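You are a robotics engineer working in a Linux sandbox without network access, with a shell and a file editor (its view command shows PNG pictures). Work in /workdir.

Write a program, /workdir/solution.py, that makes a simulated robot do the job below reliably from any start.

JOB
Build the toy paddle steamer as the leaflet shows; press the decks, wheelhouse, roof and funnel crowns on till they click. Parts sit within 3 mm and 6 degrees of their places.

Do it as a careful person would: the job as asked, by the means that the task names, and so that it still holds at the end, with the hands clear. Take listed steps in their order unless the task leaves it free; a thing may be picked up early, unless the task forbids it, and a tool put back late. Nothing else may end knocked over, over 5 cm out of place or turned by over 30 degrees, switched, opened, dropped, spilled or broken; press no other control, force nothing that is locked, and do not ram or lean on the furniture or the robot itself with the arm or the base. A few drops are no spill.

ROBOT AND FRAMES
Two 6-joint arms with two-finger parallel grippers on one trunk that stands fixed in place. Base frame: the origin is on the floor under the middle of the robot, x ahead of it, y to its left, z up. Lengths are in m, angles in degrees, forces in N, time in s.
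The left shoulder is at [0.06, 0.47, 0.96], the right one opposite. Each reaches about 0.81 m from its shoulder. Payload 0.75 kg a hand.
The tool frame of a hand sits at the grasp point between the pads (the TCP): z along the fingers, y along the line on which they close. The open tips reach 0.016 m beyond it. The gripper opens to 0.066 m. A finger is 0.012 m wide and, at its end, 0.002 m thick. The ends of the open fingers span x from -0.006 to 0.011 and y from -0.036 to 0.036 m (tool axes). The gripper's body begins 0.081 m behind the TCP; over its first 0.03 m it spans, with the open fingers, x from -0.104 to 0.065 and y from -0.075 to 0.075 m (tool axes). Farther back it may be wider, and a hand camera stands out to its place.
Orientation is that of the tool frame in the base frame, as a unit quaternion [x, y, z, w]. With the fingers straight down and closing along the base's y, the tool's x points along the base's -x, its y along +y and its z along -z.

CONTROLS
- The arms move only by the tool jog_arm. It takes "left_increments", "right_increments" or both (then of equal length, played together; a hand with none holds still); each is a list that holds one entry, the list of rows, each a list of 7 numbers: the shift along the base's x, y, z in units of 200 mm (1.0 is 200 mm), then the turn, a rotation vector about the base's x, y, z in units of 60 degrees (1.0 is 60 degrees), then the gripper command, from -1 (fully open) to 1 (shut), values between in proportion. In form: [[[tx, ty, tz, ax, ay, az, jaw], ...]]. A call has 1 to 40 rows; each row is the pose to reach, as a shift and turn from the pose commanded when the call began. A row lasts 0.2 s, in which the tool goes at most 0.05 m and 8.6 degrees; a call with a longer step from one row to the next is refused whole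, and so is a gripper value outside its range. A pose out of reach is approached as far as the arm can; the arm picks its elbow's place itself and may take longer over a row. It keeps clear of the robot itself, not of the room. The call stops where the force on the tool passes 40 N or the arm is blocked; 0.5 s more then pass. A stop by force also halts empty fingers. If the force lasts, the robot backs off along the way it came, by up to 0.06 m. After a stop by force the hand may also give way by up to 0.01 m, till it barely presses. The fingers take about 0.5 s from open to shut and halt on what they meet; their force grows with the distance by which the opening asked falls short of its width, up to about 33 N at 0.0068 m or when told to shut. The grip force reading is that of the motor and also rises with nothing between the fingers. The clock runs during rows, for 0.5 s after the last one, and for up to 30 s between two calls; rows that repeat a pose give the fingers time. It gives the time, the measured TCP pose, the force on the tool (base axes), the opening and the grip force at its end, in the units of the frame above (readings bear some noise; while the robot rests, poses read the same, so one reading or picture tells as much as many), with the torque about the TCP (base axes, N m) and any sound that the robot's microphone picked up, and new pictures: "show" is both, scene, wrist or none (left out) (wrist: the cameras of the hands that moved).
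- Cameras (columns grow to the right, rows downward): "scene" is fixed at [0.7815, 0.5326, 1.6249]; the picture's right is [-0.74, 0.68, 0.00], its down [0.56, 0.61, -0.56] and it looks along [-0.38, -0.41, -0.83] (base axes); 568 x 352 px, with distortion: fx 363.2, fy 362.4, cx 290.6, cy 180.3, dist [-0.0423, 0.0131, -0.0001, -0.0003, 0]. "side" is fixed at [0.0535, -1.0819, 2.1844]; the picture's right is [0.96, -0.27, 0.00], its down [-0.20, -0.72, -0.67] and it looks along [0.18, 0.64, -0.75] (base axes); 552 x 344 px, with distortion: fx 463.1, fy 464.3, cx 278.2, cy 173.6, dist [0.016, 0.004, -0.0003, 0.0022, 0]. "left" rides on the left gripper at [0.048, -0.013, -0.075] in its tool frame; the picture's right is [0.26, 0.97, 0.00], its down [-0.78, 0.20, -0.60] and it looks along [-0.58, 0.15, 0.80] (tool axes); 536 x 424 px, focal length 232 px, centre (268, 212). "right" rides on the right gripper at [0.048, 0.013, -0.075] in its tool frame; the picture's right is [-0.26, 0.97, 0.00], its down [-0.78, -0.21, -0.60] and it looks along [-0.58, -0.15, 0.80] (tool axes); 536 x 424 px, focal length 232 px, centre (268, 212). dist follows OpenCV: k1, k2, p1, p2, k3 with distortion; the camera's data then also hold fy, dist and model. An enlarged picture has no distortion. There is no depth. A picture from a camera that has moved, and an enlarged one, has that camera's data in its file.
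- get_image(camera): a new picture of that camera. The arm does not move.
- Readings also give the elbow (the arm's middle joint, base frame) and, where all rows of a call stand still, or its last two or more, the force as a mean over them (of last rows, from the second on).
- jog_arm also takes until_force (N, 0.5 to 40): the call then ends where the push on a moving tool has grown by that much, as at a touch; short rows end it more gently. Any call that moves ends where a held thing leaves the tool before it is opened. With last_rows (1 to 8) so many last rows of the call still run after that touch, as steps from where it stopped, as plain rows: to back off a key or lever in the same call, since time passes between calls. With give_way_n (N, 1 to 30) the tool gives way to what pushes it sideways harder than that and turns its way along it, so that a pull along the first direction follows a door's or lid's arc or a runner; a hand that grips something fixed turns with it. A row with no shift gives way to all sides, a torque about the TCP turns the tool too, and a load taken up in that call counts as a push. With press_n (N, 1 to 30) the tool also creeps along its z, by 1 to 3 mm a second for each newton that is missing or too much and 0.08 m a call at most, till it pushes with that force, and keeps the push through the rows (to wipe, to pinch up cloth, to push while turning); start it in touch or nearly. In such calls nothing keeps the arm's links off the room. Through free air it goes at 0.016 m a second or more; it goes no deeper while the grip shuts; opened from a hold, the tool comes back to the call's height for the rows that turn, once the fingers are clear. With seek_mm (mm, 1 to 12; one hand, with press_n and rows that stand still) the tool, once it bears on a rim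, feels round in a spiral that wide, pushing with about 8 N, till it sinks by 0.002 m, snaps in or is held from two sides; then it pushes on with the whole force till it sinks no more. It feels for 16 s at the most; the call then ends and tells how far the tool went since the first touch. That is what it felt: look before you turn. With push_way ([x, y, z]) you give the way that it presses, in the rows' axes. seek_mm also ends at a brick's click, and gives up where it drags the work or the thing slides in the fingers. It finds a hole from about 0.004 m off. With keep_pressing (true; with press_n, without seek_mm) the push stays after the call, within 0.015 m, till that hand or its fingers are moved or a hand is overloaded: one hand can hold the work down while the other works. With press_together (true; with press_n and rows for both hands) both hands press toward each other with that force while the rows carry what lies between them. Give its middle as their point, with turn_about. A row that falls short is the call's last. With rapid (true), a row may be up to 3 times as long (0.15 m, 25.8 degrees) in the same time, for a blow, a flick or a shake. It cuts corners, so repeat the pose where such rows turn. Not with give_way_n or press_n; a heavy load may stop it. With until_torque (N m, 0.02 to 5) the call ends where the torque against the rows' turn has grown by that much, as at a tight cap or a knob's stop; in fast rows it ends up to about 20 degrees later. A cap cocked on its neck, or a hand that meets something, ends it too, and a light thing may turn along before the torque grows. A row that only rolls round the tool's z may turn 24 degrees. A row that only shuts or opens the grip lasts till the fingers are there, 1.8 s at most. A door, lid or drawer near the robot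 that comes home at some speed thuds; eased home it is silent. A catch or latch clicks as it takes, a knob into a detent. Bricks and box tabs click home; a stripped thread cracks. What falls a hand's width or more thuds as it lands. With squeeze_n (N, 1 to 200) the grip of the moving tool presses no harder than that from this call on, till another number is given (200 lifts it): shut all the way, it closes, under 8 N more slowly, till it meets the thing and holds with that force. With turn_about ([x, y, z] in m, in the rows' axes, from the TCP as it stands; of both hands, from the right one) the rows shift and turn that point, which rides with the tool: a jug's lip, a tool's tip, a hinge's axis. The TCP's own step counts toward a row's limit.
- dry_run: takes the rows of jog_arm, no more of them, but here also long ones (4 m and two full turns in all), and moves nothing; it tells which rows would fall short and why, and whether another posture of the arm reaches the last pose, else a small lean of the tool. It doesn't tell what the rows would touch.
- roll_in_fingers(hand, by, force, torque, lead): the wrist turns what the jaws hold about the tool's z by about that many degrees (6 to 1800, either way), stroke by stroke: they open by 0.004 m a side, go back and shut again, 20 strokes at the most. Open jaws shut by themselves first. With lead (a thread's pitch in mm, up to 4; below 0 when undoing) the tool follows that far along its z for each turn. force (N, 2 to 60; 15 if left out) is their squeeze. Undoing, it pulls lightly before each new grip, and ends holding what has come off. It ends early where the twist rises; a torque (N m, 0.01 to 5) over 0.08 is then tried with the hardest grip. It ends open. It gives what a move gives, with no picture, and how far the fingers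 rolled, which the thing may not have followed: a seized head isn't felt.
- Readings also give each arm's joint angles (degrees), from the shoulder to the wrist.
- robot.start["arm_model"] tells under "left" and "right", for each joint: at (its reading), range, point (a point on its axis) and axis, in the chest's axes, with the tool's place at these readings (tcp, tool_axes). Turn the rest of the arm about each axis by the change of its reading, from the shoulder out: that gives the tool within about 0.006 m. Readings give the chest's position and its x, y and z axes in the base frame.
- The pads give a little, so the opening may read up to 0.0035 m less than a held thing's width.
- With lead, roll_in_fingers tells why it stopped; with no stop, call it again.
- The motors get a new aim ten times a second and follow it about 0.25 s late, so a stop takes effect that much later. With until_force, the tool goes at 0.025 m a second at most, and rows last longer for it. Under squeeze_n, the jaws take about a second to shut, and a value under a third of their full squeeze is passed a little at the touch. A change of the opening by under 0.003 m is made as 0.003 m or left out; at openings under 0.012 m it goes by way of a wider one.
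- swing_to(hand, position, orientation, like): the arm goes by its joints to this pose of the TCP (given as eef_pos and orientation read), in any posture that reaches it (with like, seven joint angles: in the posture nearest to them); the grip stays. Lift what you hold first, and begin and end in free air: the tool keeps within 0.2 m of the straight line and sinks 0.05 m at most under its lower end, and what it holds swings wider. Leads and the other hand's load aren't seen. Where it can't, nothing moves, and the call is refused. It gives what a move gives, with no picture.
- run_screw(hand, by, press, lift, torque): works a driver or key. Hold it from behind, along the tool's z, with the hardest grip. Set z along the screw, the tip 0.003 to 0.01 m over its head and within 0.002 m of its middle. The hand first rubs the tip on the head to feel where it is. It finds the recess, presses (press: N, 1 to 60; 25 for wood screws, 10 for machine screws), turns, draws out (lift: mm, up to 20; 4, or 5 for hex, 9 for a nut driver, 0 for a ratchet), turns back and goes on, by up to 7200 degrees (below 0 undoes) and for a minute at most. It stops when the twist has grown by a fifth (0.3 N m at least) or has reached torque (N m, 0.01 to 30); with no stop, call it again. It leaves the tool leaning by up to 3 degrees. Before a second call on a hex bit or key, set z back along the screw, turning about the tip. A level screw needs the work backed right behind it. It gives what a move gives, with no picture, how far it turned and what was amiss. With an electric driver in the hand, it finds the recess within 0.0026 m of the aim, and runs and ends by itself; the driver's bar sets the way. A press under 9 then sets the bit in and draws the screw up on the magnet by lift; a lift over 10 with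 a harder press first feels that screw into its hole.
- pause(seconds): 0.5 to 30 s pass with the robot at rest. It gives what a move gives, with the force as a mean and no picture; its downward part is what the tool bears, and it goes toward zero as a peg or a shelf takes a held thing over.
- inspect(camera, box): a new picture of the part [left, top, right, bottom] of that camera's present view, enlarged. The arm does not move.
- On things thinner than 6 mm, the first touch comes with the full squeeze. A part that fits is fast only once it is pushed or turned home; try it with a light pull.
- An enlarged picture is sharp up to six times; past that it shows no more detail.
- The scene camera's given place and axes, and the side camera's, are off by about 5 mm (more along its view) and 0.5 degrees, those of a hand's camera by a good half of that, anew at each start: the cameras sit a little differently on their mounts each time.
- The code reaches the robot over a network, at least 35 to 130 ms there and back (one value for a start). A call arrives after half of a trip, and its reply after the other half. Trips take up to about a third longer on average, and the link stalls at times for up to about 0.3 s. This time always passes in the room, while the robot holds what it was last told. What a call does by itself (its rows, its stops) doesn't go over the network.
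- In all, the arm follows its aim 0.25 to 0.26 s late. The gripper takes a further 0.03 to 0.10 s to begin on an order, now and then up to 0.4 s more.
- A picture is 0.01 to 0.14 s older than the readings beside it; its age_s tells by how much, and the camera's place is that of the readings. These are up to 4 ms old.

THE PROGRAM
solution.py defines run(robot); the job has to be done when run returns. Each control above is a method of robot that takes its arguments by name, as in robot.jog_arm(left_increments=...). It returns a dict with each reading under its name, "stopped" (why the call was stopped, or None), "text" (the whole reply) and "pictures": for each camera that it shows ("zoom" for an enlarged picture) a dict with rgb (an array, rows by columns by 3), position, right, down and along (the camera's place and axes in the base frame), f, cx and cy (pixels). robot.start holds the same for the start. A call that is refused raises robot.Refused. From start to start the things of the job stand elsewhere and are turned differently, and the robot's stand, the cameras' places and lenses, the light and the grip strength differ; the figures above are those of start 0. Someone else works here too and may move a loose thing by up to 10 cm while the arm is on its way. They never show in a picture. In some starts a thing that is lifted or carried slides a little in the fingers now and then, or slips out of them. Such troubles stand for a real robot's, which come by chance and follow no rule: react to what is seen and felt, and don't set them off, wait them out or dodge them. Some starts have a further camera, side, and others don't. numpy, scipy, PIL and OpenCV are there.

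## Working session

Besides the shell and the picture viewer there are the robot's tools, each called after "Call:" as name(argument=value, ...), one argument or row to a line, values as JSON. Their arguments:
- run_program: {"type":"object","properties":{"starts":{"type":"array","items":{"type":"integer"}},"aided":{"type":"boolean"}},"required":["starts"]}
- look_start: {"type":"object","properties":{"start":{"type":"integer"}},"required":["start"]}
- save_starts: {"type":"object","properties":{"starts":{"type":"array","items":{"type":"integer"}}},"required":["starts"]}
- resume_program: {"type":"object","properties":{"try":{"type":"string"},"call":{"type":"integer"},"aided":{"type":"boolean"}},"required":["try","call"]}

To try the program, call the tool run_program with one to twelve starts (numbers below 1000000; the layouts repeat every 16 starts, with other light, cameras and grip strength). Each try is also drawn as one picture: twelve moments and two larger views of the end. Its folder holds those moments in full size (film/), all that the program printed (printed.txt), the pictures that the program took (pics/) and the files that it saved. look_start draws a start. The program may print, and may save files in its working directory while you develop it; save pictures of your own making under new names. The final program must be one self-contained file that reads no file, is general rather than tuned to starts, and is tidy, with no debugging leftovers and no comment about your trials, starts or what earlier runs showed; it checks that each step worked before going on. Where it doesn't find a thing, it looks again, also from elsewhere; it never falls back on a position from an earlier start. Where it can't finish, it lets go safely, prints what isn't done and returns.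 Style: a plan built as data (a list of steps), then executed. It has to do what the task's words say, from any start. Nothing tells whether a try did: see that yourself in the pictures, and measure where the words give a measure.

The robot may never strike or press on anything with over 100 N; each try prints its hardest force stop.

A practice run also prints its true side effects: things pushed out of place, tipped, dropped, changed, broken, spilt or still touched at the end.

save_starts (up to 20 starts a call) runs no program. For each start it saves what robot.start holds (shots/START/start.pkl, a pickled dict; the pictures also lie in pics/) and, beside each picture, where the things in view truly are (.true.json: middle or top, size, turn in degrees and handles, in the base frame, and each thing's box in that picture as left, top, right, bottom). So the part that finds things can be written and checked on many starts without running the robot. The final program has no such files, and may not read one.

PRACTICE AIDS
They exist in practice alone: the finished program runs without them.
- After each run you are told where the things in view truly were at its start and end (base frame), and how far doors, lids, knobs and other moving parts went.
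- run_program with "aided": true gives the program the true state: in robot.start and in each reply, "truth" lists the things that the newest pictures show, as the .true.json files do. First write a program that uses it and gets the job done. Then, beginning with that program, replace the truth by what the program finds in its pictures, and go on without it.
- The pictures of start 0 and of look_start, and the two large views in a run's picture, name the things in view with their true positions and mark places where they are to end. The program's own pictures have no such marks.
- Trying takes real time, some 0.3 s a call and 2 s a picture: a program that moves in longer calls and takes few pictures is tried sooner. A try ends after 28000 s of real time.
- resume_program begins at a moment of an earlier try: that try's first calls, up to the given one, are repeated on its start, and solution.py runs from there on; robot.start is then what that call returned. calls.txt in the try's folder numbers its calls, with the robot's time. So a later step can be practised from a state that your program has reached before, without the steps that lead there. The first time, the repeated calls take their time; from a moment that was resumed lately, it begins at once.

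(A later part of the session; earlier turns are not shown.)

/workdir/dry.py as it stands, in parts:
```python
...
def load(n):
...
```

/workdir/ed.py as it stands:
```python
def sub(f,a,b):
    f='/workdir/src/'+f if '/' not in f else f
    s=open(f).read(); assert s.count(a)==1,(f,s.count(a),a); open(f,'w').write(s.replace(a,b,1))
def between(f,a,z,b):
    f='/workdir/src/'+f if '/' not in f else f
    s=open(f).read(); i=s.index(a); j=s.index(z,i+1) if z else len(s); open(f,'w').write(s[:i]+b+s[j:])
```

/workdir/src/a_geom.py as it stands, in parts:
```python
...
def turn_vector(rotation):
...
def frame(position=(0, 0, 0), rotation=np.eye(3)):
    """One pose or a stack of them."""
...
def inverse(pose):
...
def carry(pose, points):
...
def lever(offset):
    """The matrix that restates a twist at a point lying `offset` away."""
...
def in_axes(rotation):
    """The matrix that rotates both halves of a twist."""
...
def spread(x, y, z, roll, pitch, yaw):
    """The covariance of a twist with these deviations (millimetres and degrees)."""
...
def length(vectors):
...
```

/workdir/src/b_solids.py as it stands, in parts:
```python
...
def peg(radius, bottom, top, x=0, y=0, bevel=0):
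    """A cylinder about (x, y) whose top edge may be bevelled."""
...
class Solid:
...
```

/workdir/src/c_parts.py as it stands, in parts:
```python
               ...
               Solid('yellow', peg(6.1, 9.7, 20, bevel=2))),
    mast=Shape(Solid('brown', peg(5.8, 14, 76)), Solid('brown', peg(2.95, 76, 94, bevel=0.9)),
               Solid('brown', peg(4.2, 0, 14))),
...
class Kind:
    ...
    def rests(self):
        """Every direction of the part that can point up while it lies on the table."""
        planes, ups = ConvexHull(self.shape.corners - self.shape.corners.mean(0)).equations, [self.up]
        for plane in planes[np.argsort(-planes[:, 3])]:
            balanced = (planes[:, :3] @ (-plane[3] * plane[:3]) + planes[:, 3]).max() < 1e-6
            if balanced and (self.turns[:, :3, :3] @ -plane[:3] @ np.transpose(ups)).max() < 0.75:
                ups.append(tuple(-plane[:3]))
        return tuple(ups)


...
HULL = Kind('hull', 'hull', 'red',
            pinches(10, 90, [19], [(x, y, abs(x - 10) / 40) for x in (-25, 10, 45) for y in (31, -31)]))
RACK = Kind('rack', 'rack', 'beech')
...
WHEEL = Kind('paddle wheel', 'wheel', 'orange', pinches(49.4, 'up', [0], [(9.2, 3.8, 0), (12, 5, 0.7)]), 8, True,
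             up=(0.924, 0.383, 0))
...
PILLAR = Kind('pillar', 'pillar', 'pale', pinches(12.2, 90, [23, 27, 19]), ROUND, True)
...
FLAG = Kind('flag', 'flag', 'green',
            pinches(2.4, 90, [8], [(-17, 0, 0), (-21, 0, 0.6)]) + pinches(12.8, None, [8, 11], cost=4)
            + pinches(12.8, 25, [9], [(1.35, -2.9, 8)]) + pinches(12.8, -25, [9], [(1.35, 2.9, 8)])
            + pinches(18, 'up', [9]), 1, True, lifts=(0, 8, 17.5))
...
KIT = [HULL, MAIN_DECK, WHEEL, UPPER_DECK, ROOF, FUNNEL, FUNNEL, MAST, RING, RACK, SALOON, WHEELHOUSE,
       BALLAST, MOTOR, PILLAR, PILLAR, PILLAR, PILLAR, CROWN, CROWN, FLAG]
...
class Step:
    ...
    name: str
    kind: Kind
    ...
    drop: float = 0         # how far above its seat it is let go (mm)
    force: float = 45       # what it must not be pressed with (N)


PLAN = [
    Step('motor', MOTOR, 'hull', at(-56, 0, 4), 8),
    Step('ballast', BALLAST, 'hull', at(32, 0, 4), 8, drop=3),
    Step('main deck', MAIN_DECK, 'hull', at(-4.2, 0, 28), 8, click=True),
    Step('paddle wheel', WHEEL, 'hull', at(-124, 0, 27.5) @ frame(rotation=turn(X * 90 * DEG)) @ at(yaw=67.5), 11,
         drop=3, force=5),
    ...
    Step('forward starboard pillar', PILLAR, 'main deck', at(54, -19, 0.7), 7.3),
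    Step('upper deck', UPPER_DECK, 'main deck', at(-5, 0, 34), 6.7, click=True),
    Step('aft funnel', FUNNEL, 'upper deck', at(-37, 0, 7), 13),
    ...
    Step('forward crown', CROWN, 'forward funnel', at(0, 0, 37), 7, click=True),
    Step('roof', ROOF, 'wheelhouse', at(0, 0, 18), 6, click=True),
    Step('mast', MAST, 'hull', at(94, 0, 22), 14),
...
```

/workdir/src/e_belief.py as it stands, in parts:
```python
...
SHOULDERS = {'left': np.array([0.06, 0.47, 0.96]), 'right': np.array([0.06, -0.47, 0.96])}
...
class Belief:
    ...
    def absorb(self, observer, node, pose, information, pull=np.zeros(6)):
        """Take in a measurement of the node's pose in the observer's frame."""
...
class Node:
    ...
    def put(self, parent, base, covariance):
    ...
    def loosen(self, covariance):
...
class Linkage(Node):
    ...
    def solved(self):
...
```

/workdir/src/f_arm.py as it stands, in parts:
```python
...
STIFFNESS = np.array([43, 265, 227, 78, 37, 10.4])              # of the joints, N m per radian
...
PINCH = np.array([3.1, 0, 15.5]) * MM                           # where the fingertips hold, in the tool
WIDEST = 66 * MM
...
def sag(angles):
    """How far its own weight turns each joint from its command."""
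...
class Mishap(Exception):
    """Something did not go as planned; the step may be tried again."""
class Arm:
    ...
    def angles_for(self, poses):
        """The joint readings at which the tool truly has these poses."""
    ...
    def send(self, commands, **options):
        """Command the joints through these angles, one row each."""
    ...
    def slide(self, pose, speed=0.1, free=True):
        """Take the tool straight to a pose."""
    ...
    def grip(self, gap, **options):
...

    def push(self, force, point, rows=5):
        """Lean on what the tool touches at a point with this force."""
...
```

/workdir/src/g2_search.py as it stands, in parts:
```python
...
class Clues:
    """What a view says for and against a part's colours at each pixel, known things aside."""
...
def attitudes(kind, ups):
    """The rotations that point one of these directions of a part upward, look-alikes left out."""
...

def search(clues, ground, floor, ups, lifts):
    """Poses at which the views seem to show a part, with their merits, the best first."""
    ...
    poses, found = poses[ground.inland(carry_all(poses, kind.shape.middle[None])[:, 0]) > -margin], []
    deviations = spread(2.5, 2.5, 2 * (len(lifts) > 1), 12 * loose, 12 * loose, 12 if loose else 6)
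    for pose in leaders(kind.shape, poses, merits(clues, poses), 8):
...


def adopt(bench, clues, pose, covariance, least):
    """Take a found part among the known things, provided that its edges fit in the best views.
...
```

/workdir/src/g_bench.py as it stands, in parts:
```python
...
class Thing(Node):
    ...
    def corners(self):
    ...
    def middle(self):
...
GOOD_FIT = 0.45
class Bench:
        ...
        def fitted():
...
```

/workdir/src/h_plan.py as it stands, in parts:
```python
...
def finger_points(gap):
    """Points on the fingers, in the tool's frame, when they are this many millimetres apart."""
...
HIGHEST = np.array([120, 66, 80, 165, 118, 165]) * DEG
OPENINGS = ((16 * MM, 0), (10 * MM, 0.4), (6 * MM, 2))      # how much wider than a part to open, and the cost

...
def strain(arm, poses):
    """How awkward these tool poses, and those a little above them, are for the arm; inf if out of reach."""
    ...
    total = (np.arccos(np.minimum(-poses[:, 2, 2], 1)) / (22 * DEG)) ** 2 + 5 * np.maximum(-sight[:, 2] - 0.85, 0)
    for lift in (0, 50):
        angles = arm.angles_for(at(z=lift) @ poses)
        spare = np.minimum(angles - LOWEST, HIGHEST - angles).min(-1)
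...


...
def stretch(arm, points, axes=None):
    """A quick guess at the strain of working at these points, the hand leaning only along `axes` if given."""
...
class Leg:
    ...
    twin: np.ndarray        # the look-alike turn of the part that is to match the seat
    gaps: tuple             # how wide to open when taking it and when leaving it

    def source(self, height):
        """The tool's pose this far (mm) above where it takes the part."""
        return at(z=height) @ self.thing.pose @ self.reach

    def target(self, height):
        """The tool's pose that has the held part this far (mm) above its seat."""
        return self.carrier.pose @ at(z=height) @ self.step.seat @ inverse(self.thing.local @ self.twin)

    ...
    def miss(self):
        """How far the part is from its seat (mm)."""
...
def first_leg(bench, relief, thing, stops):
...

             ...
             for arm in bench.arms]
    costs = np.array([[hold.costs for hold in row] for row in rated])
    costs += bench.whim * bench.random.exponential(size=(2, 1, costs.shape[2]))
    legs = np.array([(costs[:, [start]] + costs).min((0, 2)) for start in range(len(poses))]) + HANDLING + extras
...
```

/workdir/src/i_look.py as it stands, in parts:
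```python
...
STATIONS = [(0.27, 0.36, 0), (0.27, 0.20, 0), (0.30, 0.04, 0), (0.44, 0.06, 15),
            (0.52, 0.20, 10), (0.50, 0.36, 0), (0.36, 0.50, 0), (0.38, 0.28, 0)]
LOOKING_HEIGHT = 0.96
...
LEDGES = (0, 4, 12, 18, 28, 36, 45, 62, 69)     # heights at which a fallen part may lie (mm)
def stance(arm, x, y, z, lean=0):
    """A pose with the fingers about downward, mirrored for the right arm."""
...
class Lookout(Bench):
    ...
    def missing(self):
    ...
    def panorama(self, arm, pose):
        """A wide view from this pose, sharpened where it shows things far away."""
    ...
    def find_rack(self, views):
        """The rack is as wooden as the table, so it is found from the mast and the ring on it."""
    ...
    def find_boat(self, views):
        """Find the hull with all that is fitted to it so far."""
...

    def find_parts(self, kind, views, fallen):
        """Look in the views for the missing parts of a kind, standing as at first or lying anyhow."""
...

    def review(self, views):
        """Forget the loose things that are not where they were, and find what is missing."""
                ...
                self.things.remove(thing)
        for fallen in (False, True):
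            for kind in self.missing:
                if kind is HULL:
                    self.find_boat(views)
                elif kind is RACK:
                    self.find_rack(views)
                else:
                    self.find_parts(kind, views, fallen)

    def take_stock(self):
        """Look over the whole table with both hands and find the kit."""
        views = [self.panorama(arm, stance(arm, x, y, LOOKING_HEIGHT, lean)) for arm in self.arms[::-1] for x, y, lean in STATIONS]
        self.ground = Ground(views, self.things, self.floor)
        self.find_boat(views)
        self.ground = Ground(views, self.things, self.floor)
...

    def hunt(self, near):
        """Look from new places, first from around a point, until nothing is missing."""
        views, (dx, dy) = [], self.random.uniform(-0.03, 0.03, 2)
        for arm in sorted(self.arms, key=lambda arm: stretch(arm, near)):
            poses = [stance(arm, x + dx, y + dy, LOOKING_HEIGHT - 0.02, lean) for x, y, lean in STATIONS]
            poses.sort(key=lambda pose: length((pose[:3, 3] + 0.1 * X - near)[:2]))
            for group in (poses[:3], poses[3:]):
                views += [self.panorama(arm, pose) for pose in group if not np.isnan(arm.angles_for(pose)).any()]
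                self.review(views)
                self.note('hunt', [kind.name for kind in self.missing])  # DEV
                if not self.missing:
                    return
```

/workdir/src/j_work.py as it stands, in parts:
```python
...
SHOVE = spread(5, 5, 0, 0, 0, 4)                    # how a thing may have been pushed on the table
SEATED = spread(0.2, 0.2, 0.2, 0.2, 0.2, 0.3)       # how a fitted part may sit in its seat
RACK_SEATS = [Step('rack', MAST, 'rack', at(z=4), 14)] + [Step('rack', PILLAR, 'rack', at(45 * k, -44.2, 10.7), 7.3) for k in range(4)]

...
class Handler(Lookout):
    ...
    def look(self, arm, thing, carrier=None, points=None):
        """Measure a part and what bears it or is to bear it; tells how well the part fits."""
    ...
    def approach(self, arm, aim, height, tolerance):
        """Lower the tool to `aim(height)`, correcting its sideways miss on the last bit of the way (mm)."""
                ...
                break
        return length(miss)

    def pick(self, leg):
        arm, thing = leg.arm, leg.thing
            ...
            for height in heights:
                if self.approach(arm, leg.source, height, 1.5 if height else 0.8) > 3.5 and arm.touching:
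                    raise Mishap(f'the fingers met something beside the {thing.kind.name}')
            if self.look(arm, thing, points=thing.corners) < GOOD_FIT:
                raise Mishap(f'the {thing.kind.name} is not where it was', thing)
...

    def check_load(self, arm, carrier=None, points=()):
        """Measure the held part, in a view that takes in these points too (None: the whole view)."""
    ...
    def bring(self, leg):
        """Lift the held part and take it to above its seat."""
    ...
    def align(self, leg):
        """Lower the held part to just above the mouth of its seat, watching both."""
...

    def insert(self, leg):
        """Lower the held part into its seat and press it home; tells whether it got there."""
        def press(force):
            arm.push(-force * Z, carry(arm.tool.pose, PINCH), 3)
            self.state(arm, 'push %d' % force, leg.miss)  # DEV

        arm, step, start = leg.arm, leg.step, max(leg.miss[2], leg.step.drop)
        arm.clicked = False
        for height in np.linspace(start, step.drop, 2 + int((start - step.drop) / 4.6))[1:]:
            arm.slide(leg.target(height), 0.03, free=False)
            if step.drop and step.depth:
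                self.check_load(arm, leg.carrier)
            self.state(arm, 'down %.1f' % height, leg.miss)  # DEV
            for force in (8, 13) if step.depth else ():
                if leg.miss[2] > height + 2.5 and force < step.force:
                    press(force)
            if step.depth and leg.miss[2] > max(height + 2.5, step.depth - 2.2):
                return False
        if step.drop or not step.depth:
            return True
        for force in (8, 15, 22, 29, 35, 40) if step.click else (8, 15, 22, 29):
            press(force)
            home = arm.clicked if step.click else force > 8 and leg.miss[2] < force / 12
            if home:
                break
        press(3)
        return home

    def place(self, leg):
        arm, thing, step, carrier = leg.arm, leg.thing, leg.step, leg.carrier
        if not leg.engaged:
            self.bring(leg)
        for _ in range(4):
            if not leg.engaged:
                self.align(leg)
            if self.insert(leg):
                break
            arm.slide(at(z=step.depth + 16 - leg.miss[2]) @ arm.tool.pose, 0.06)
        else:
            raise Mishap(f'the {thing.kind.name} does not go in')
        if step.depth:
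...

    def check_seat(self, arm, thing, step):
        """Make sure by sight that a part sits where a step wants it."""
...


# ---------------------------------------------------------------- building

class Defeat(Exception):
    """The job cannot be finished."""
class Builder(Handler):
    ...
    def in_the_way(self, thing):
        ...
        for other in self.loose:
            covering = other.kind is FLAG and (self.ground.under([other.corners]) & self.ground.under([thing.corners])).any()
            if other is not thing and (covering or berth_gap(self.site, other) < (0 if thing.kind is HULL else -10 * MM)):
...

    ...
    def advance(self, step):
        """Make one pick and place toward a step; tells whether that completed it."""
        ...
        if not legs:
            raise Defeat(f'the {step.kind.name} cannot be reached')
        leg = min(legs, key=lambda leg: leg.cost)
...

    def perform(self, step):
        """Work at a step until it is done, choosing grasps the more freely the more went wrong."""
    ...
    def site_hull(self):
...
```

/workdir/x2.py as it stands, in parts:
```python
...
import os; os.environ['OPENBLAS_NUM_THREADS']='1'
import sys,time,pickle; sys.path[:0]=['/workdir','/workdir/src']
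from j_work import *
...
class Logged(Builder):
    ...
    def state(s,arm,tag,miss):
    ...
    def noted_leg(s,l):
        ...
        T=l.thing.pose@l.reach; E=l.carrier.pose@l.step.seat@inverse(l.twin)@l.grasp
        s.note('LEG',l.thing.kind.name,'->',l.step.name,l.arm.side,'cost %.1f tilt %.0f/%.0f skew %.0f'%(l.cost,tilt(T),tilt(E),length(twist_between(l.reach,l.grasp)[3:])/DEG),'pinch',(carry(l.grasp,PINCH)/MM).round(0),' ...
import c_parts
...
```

```bash
cd /workdir && cat > e1.py <<'E'
from ed import *
sub('c_parts.py',"peg(5.8, 14, 76)), Solid('brown', peg(2.95, 76, 94, bevel=0.9))","peg(6, 14, 76)), Solid('brown', peg(3, 76, 94, bevel=0.9))")
sub('h_plan.py',"""    for lift in (0, 50):
""","""    ahead = (poses[:, :3, 3] - 0.085 * poses[:, :3, 2] - arm.shoulder.pose[:3, 3])[:, 0]
    total += np.exp(np.minimum((TRUNK_ROOM - ahead) / (6 * MM), 9))
    for lift in (0, 50):
""")
sub('h_plan.py',"OPENINGS = (","TRUNK_ROOM = 0.195                                          # how far ahead of the shoulders a hand clears the trunk\nOPENINGS = (")
sub('h_plan.py',"""    def target(self, height):
        \"\"\"The tool's pose that has the held part this far (mm) above its seat.\"\"\"
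        return self.carrier.pose @ at(z=height) @""","""    def target(self, height):
        \"\"\"The tool's pose that has the held part this far (mm) above its seat.\"\"\"
        return self.carrier.pose @ at(*self.nudge, height) @""")
sub('h_plan.py',"""leaving it

    def source""","""leaving it
    nudge: tuple = (0, 0)   # how far beside the seat to aim (mm)

    def source""")
sub('j_work.py',"""                break
        return length(miss)
""","""                break
        if length(miss) > 4.5:
            raise Mishap('the hand cannot get to its place')
""")
sub('j_work.py',"""                if self.approach(arm, leg.source, height, 1.5 if height else 0.8) > 3.5 and arm.touching:
                    raise Mishap(f'the fingers met something beside the {thing.kind.name}')
""","""                self.approach(arm, leg.source, height, 1.5 if height else 0.8)
""")
between('j_work.py',"    def insert(","    def check_seat(",'''    def insert(self, leg):
        """Lower the held part into its seat and press on it; tells whether it went in."""
        def press(force):
            arm.press(force)
            self.state(arm, 'push %d' % force, leg.miss)  # DEV

        arm, step, start = leg.arm, leg.step, max(leg.miss[2], leg.step.drop)
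        arm.clicked = False
        for height in np.linspace(start, step.drop, 2 + int((start - step.drop) / 4.6))[1:]:
            arm.slide(leg.target(height), 0.03, free=False)
            if step.drop and step.depth:
                self.check_load(arm, leg.carrier)
            self.state(arm, 'down %.1f' % height, leg.miss)  # DEV
            for force in (8, 13) if step.depth else ():
                if leg.miss[2] > height + 2.5 and force < step.force:
                    press(force)
            if step.depth and leg.miss[2] > max(height + 2.5, step.depth - 2.2):
                return False
        if step.drop or not step.depth:
            return True
        for force in (force for force in PRESSES if force < step.force):
            press(force)
            if arm.clicked or force > 8 and (leg.miss[2] > 3.3 if step.click else leg.miss[2] < force / 12):
                break
        press(3)
        return arm.clicked or leg.miss[2] < 2.6 and not (step.click and force == PRESSES[-1])

    def tamp(self, leg):
        """Press a part till it clicks, with the fingertips on its rim."""
        def aim(height):
            return at(z=top + height) @ thing.pose @ leg.grasp

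        arm, thing = leg.arm, leg.thing
        top = (thing.corners[:, 2].max() - carry(thing.pose @ leg.grasp, finger_points(0))[:, 2].min()) / MM
        arm.grip(leg.width - 5.2 * MM)
        for _ in range(3):
            self.approach(arm, aim, 8, 1.5)
            self.look(arm, thing, points=thing.corners)
            self.approach(arm, aim, 1.5, 0.6)
            arm.slide(aim(-1), free=False)
            for force in (*PRESSES, 3):
                if force == 3 or not arm.clicked and arm.tool.pose[2, 3] > aim(-3)[2, 3]:
                    arm.press(force)
                    self.state(arm, 'tamp %d' % force, (arm.tool.pose - aim(0))[:3, 3] / MM)  # DEV
            arm.slide(aim(16), 0.06)
            if arm.clicked:
                return
        raise Mishap(f'the {thing.kind.name} does not click')

    def place(self, leg):
        arm, thing, step, carrier = leg.arm, leg.thing, leg.step, leg.carrier
        if not leg.engaged:
            self.bring(leg)
        for leg.nudge in NUDGES:
            if not leg.engaged:
                self.align(leg)
            if self.insert(leg):
                break
            arm.slide(at(z=step.depth + 16 - leg.miss[2]) @ arm.tool.pose, 0.06)
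            self.check_load(arm)
        else:
            raise Mishap(f'the {thing.kind.name} does not go in')
        if step.depth:
            (carrier if carrier.parent is self.table else self.fitted['hull']).loosen(SHOVE / 9)
            self.belief.absorb(carrier, thing, step.seat @ inverse(leg.twin), np.diag([1, 1, 0, 0, 0, 0]) / (0.7 * MM) ** 2)
        thing.put(carrier, step.seat @ inverse(leg.twin), spread(0.7, 0.7, 1.5, 1.5, 1.5, 3) if step.depth else spread(2, 2, 0.1, 0.05, 0.05, 3))
        arm.load = None
        arm.grip(leg.gaps[1])
        arm.slide(at(z=25) @ arm.tool.pose, 0.06)
        if step.click and not arm.clicked:
            self.tamp(leg)
        self.check_seat(leg)

''')
between('j_work.py',"    def check_seat(","# ---------------------------------------------------------------- building",'''    def check_seat(self, leg):
        """Make sure by sight that a part sits where it was to go."""
        thing, step = leg.thing, leg.step
        quality = self.look(leg.arm, thing, points=thing.corners)
        turned = turn_vector((inverse(step.seat) @ thing.local @ leg.twin)[:3, :3]) / DEG
        self.note('PLACED', step.name, thing.kind.name, 'q %.2f' % quality, leg.miss.round(1), turned.round(1))  # DEV
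        if quality < GOOD_FIT and not step.click:
            raise Mishap(f'the {thing.kind.name} is not where it was put', thing)
        if step.depth:
            askew = length(turned[:2]) > 5 or thing.kind.symmetry == 1 and abs(turned[2]) > 3.5
            if (length(leg.miss) > 2.5 or askew) and not step.click:
                raise Mishap(f'the {thing.kind.name} is not in its seat')
            thing.put(leg.carrier, step.seat, SEATED)


''')
sub('j_work.py',"RACK_SEATS = ","""PRESSES = (8, 15, 22, 28, 33, 38)                   # the forces that are tried in turn (N)
NUDGES = ((0, 0), (0, 0), (1, 0), (-1, 0), (0, 1), (0, -1))     # where to aim in turn if a part jams (mm)
RACK_SEATS = """)
between('f_arm.py',"    def push(",None,'''    def press(self, force):
        """Bear down at the fingertips with this force; the robot may cut it short."""
        rates = in_axes(self.shoulder.pose[:3, :3]) @ self.linkage.solved()[1]
        torque = -force * (lever(self.tool.pose[:3, :3] @ PINCH) @ rates)[2]
        goal = self.angles - sag(self.angles) + torque / STIFFNESS
        with contextlib.suppress(Mishap):
            self.send(list(np.linspace(self.command, goal, 4)[1:]))
''')
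sub('c_parts.py',"    force: float = 45       # what it must not be pressed with (N)","    force: float = 30       # the most that it is pressed with while it is held (N)")
sub('c_parts.py',"at(-4.2, 0, 28), 8, click=True)","at(-4.2, 0, 28), 8, click=True, force=40)")
sub('c_parts.py',"at(-5, 0, 34), 6.7, click=True)","at(-5, 0, 34), 6.7, click=True, force=40)")
sub('c_parts.py',"at(0, 0, 18), 6, click=True)","at(0, 0, 18), 6, click=True, force=40)")
sub('j_work.py',"""            covering = other.kind is FLAG and (self""","""            covering = other.kind is FLAG and other.middle[2] > self.floor + 7.5 * MM
            covering = covering and (self""")
sub('j_work.py',"raise Defeat(f'the {step.kind.name} cannot be reached')","raise Mishap(f'the {step.kind.name} cannot be reached', parts[0])")
# --- hunting
between('i_look.py',"    def find_parts(","    def review(",'''    def find_parts(self, kind, views, ups, lifts, tilt):
        """Look in the views for the missing parts of a kind, resting within `tilt` degrees of these ways up."""
        clues = [Clues(view, kind, self.things) for view in views]
        for merit, pose in search(clues, self.ground, self.floor, ups, lifts, tilt):
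            if kind in self.missing and merit > 0.15:
                adopt(self, clues, pose, spread(4, 4, 0.1 + tilt / 4, tilt, tilt, max(tilt, 5)), max(GOOD_FIT, 0.9 - merit))

''')
between('i_look.py',"        for fallen in (False, True):","    def take_stock",'''        for kind in self.missing:
            if kind is HULL:
                self.find_boat(views)
            elif kind is RACK:
                self.find_rack(views)
            else:
                self.find_parts(kind, views, (kind.up,), kind.lifts, 12 if kind is WHEEL else 3 if any(kind.lifts) else 0.05)
        for lifts, tilt in (((0,), 1), (LEDGES, 12)):
            for kind in self.missing:
                if kind not in (HULL, RACK):
                    self.find_parts(kind, views, kind.rests, lifts, tilt)

''')
sub('g2_search.py',"def search(clues, ground, floor, ups, lifts):","def search(clues, ground, floor, ups, lifts, tilt=0):")
sub('g2_search.py',"12 * loose, 12 * loose, 12 if loose else 6)","tilt * loose, tilt * loose, 12 if loose else 6)")
between('i_look.py',"    def hunt(",None,'''    def hunt(self, near):
        """Look from new places, first from close around a point, until nothing is missing."""
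        views, (dx, dy) = [], self.random.uniform(-0.025, 0.025, 2)
        for arm in sorted(self.arms, key=lambda arm: stretch(arm, near)):
            arm.gap, y = WIDEST, near[1] * np.sign(SHOULDERS[arm.side][1])
            close = np.array([[stance(arm, near[0] + ahead + dx / 2, y + aside + dy, self.floor + 0.13, lean) for lean in (0, 15, 30)]
                              for ahead, aside in ((0, 0.07), (-0.05, 0), (0, -0.07))])
            close = [poses[strains.argmin()] for poses, strains in zip(close, strain(arm, close)) if strains.min() < 9]
            far = [stance(arm, x + dx, y + dy, LOOKING_HEIGHT - 0.02, lean) for x, y, lean in STATIONS]
            far = [pose for pose in far if not np.isnan(arm.angles_for(pose)).any()]
            far.sort(key=lambda pose: length((pose[:3, 3] + 0.05 * X - near)[:2]))
            for group in (close + far[:2], far[2:]):
                views += [self.panorama(arm, pose) for pose in group]
                self.review(views)
                self.note('hunt', [kind.name for kind in self.missing])  # DEV
                if not self.missing:
                    return
''')
sub('/workdir/x2.py',"'real %.0f'%(time.time()-s.t0))","'real %.0f cpu %.0f rss %d'%(time.time()-s.t0,time.process_time(),resource.getrusage(0).ru_maxrss/1024))")
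sub('/workdir/x2.py',"import sys,time,pickle;","import sys,time,pickle,resource;")
E
python e1.py; cat > t15.py <<'E'
from dry import *
b=load(9); print([k.name for k in b.missing]); print(np.round(FLAG.rests,2))
b.site_hull()
for st in PLAN[:-1]:
    if st.kind not in b.missing or st.kind is PILLAR and 'forward star' not in st.name: b.perform(st)
for R in attitudes(FLAG,FLAG.rests[1:2])[::3]:
    P=frame((.42,.32,b.floor-(FLAG.shape.corners@R[2]).min()),R); t=Thing(FLAG,b.table,inverse(b.table.pose)@P,SEATED); b.things.append(t); b.L=[]
    try:
        for k in range(5):
            if b.advance(PLAN[-1]): break
    except Mishap as e: print(e.args[0])
    print([(l.step.name,round(l.cost),(carry(l.grasp,PINCH)/MM).round().tolist(),round(l.width/MM),round(tilt(l.step.seat@inverse(l.twin)@l.grasp)),((np.array(l.gaps)-l.width)/MM).round().tolist()) for l in b.L])
    b.things.remove(t); b.fitted.pop('flag',0)
E
python t15.py
```

```text
['flag']
[[ 0.    0.    1.  ]
 [ 0.16 -0.99 -0.  ]
 [-0.79 -0.61 -0.  ]]
[('flag', 32, [1.0, -3.0, 9.0], 13, 55, [10.0, 16.0])]
[('flag', 33, [1.0, -3.0, 9.0], 13, 55, [10.0, 16.0])]
[('table', 34, [0.0, -0.0, 9.0], 18, 28, [16.0, 16.0]), ('table', 22, [-17.0, 0.0, 8.0], 2, 50, [16.0, 16.0]), ('flag', 6, [-17.0, 0.0, 8.0], 2, 10, [16.0, 16.0])]
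[('flag', 34, [1.0, -3.0, 9.0], 13, 60, [10.0, 16.0])]
[('flag', 32, [1.0, -3.0, 9.0], 13, 50, [10.0, 16.0])]
[('flag', 33, [1.0, -3.0, 9.0], 13, 50, [10.0, 16.0])]
[('flag', 33, [1.0, -3.0, 9.0], 13, 55, [10.0, 16.0])]
[('flag', 32, [1.0, -3.0, 9.0], 13, 55, [10.0, 16.0])]
[('flag', 32, [1.0, -3.0, 9.0], 13, 55, [10.0, 16.0])]
```

```bash
cd /workdir && cat > e1.py <<'E'
from ed import *
between('c_parts.py',"        planes, ups = ConvexHull","        return tuple(ups)","""        planes, ups = ConvexHull(self.shape.corners - self.shape.corners.mean(0)).equations, [self.up]
        for plane in planes[np.argsort(-planes[:, 3])]:
            balanced = (planes[:, :3] @ (-plane[3] * plane[:3]) + planes[:, 3]).max() < 1e-6
            lowest = planes[planes[:, :3] @ plane[:3] > 0.95, 3].max() < plane[3] + 0.01 * MM
            if balanced and lowest and (self.turns[:, :3, :3] @ -plane[:3] @ np.transpose(ups)).max() < 0.75:
                ups.append(tuple(-plane[:3]))
""")
sub('h_plan.py',"for row in rated])\n","for row in rated]) * (1 + np.c_[[final and step.depth > 0 for step, final in zip(steps, finals)]])\n")
E
python e1.py; python -c "
from x2 import *
for k in dict.fromkeys(KIT): print(k.name,np.round(k.rests,2).tolist())"; python t15.py | tail -9;  (python dry.py 0 1 2 3 4 5 6 7 & python dry.py 8 9 10 11 12 13 14 15; wait)
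```

```text
hull [[0.0, 0.0, 1.0], [0.05, -0.0, -1.0], [-0.27, 0.96, 0.0], [-0.27, -0.96, 0.0], [-1.0, -0.0, -0.0], [1.0, 0.0, 0.0]]
main deck [[0.0, 0.0, 1.0], [-0.0, 0.0, -1.0], [-0.0, -1.0, 0.0], [-0.0, 1.0, -0.0], [-1.0, -0.0, -0.0], [1.0, 0.0, 0.0]]
paddle wheel [[0.92, 0.38, 0.0], [0.18, 0.43, 0.88]]
upper deck [[0.0, 0.0, 1.0], [0.0, 0.0, -1.0]]
roof [[0.0, 0.0, 1.0], [0.0, -0.0, -1.0], [0.7, 0.0, 0.72]]
funnel [[0.0, 0.0, 1.0], [0.38, 0.92, 0.01], [-0.0, 0.0, -1.0]]
mast [[0.0, 0.0, 1.0], [0.38, 0.92, -0.0], [-0.0, -0.0, -1.0]]
life ring [[0.0, 0.0, 1.0], [-0.38, 0.92, -0.0]]
rack [[0.0, 0.0, 1.0], [-0.03, 0.17, -0.98]]
saloon [[0.0, 0.0, 1.0], [-0.0, 1.0, 0.0], [1.0, -0.0, 0.0]]
wheelhouse [[0.0, 0.0, 1.0], [1.0, -0.0, 0.0], [0.0, -1.0, -0.0]]
ballast [[0.0, 0.0, 1.0], [0.0, 1.0, -0.0], [1.0, 0.0, -0.0]]
motor [[0.0, 0.0, 1.0], [-0.0, -0.0, -1.0], [-0.0, -1.0, 0.0], [1.0, 0.0, -0.0]]
pillar [[0.0, 0.0, 1.0], [0.61, -0.79, -0.0]]
crown [[0.0, 0.0, 1.0], [0.0, -0.0, -1.0], [0.61, 0.79, -0.0]]
flag [[0.0, 0.0, 1.0], [0.16, -0.99, -0.0]]
[('table', 39, [1.0, -3.0, 9.0], 13, 50, [10.0, 16.0]), ('flag', 7, [-17.0, 0.0, 8.0], 2, 0, [16.0, 16.0])]
[('table', 39, [1.0, -3.0, 9.0], 13, 50, [10.0, 16.0]), ('flag', 7, [-17.0, 0.0, 8.0], 2, 0, [16.0, 16.0])]
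[('table', 45, [0.0, 0.0, 9.0], 18, 4, [16.0, 16.0]), ('table', 39, [1.0, -3.0, 9.0], 13, 50, [10.0, 16.0]), ('flag', 6, [-17.0, 0.0, 8.0], 2, 0, [16.0, 16.0])]
[('table', 47, [1.0, -3.0, 9.0], 13, 50, [10.0, 16.0]), ('flag', 6, [-17.0, 0.0, 8.0], 2, 10, [16.0, 16.0])]
[('table', 39, [1.0, -3.0, 9.0], 13, 50, [10.0, 16.0]), ('flag', 7, [-17.0, 0.0, 8.0], 2, 0, [16.0, 16.0])]
[('table', 40, [1.0, -3.0, 9.0], 13, 50, [10.0, 16.0]), ('flag', 6, [-17.0, 0.0, 8.0], 2, 10, [16.0, 16.0])]
[('flag', 47, [1.0, -3.0, 9.0], 13, 55, [10.0, 16.0])]
[('flag', 46, [1.0, -3.0, 9.0], 13, 55, [10.0, 16.0])]
[('table', 41, [1.0, -3.0, 9.0], 13, 50, [10.0, 16.0]), ('flag', 6, [-17.0, 0.0, 8.0], 2, 10, [16.0, 16.0])]
0 17s 22 legs  padd>:r8/7 ball>:l8/5 crow>:r8/5 hull:l7/10 ball:l14/0 roof:r13/25
8 21s 23 legs  padd>:r7/8 ball>:r8/5 hull:r6/5 ball:r15/0 flag>:l16/25
9 6s 21 legs  funn>:r7/5 moto>:l7/5 hull:l8/15 ball:l15/0 whee:r13/30 roof:r15/30
1 16s 26 legs  padd>:r7/8 moto>:r7/5 ball>:r10/20 pill>:l11/10 hull:r5/5 ball:r15/0 flag>:l11/20 main>:l41/35 main:r21/30
10 14s 27 legs  moto>:r7/5 padd>:r7/3 ball>:r9/10 pill>:l11/15 hull:r8/10 ball:r15/0 main>:l81/35 main>:l50/5 main>:l38/10 main:l25/35 salo:l23/40
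2 11s 24 legs  padd>:r7/2 ball>:r16/5 hull:r7/15 moto>:l21/5 moto:r15/15 ball:r15/0 flag>:l8/5 main:l14/20
11 9s 25 legs  padd>:r7/3 roof>:r9/5 pill>:l9/5 hull>:r14/5 hull:r6/5 moto>:l29/15 moto:l14/15 ball:l15/0
3 10s 23 legs  funn>:r7/5 padd>:r8/2 hull:r6/5 ball:r15/0 main:l23/30 flag>:l30/40
12 9s 24 legs  padd>:r7/7 ball>:l8/5 hull>:l17/20 hull:r6/5 moto>:r32/40 ball:l17/0 pill:l13/30
13 13s 25 legs  moto>:r9/5 ball>:l10/0 hull:r9/20 moto>:r31/5 moto:l22/20 ball:l15/0 padd:l19/32 uppe>:r14/5 whee>:r14/5
14 9s 22 legs  roof>:r7/5 padd>:r8/7 hull:r6/5 moto:r24/30 ball:r15/0 flag>:l8/5 pill:l12/30
15 11s 24 legs  whee>:r7/5 padd>:r7/8 ball>:r9/10 moto>:r9/15 hull:r7/10 ball:r15/0Traceback (most recent call last):
  File "/workdir/src/j_work.py", line 272, in perform
    if self.advance(step):
       ~~~~~~~~~~~~^^^^^^
  File "/workdir/src/j_work.py", line 255, in advance
    raise Mishap(f'the {step.kind.name} cannot be reached', parts[0])
f_arm.Mishap: ('the main deck cannot be reached', <g_bench.Thing object at 0x7fd4663d7770>)

During handling of the above exception, another exception occurred:

Traceback (most recent call last):
  File "/workdir/dry.py", line 23, in <module>
    if st.kind not in b.missing or st.kind is PILLAR and 'forward star' not in st.name: b.perform(st)
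                                                                                        ~~~~~~~~~^^^^
  File "/workdir/src/j_work.py", line 277, in perform
    self.recover(*mishap.args[1:])
    ~~~~~~~~~~~~^^^^^^^^^^^^^^^^^^
  File "/workdir/src/j_work.py", line 293, in recover
    self.hunt(near)
    ~~~~~~~~~^^^^^^
  File "/workdir/src/i_look.py", line 156, in hunt
    views += [self.panorama(arm, pose) for pose in group]
              ~~~~~~~~~~~~~^^^^^^^^^^^
  File "/workdir/src/i_look.py", line 75, in panorama
    self.travel(arm, pose)
    ~~~~~~~~~~~^^^^^^^^^^^
  File "/workdir/src/i_look.py", line 69, in travel
    self.park(self.arms[arm is self.arms[0]])
    ~~~~~~~~~^^^^^^^^^^^^^^^^^^^^^^^^^^^^^^^^
  File "/workdir/src/i_look.py", line 65, in park
    arm.follow(self.route(arm, stance(arm, *PARKING)))
    ~~~~~~~~~~^^^^^^^^^^^^^^^^^^^^^^^^^^^^^^^^^^^^^^^^
  File "/workdir/src/f_arm.py", line 122, in follow
    self.send(commands + commands[-1:], **options)
    ~~~~~~~~~^^^^^^^^^^^^^^^^^^^^^^^^^^^^^^^^^^^^^
  File "/workdir/src/f_arm.py", line 97, in send
    self.read(self.robot.jog_arm(**{f'{self.side}_increments': [np.array(rows).tolist()]}, **options))
              ^^^^^^^^^^^^^^^^^^
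AttributeError: 'types.SimpleNamespace' object has no attribute 'jog_arm'
```

```bash
cd /workdir && ls && wc -l src/*.py && cat sol.sh
```

```text
__pycache__
ba.py
ba7.pkl
cal.py
cal0.pkl
cal1.pkl
cal2.pkl
cal3.pkl
col.py
det.py
dev.py
diag.py
diag2.py
dims.json
dry.py
e1.py
ed.py
fixed.json
ims.py
lab.py
lay.py
layouts.pkl
lg.sh
lst.py
m0.pkl
m1.pkl
mklay.py
mon.sh
mont.py
o0
o1
old
ortho.py
ov.py
parts7.pkl
pics
pl.py
plot.py
pshapes.py
rec.py
rp
runs
sfm.py
shots
show.py
sm.sh
sol.sh
solution.py
src
start0
stitch.py
sv.py
t1.py
t10.py
t11.py
t12.py
t13.py
t14.py
t15.py
t2.py
t3.py
t4.py
t5.py
t6.py
t7.py
t8.py
t9.py
tp.py
tx.py
txt.py
v
wm.py
x1.py
x2.py
## ctx 6
Servo noise (0.1-0.15 deg per joint per call, ~0.7 mm) is inherent in all modes; fixed play + gain filter. Force reading z<2.5 in free descent. mon.sh logs memory to v/mon.txt. Dev starts 32..47.
    93 src/a_geom.py
   178 src/b_solids.py
   188 src/c_parts.py
   243 src/d_sight.py
   158 src/e_belief.py
   146 src/f_arm.py
   207 src/g2_search.py
   133 src/g_bench.py
   297 src/h_plan.py
   160 src/i_look.py
   330 src/j_work.py
  2133 total
#!/bin/bash
# sol.sh            -> whole run ; sol.sh FOLDER N -> resume from snapshot
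if [ -z "$1" ]; then printf "import sys; sys.path.insert(0,'/workdir')\nfrom x2 import run\n" > /workdir/solution.py
else printf "import sys; sys.path.insert(0,'/workdir')\nimport x2\ndef run(robot): x2.resume(robot,'$1',$2)\n" > /workdir/solution.py; fi
```

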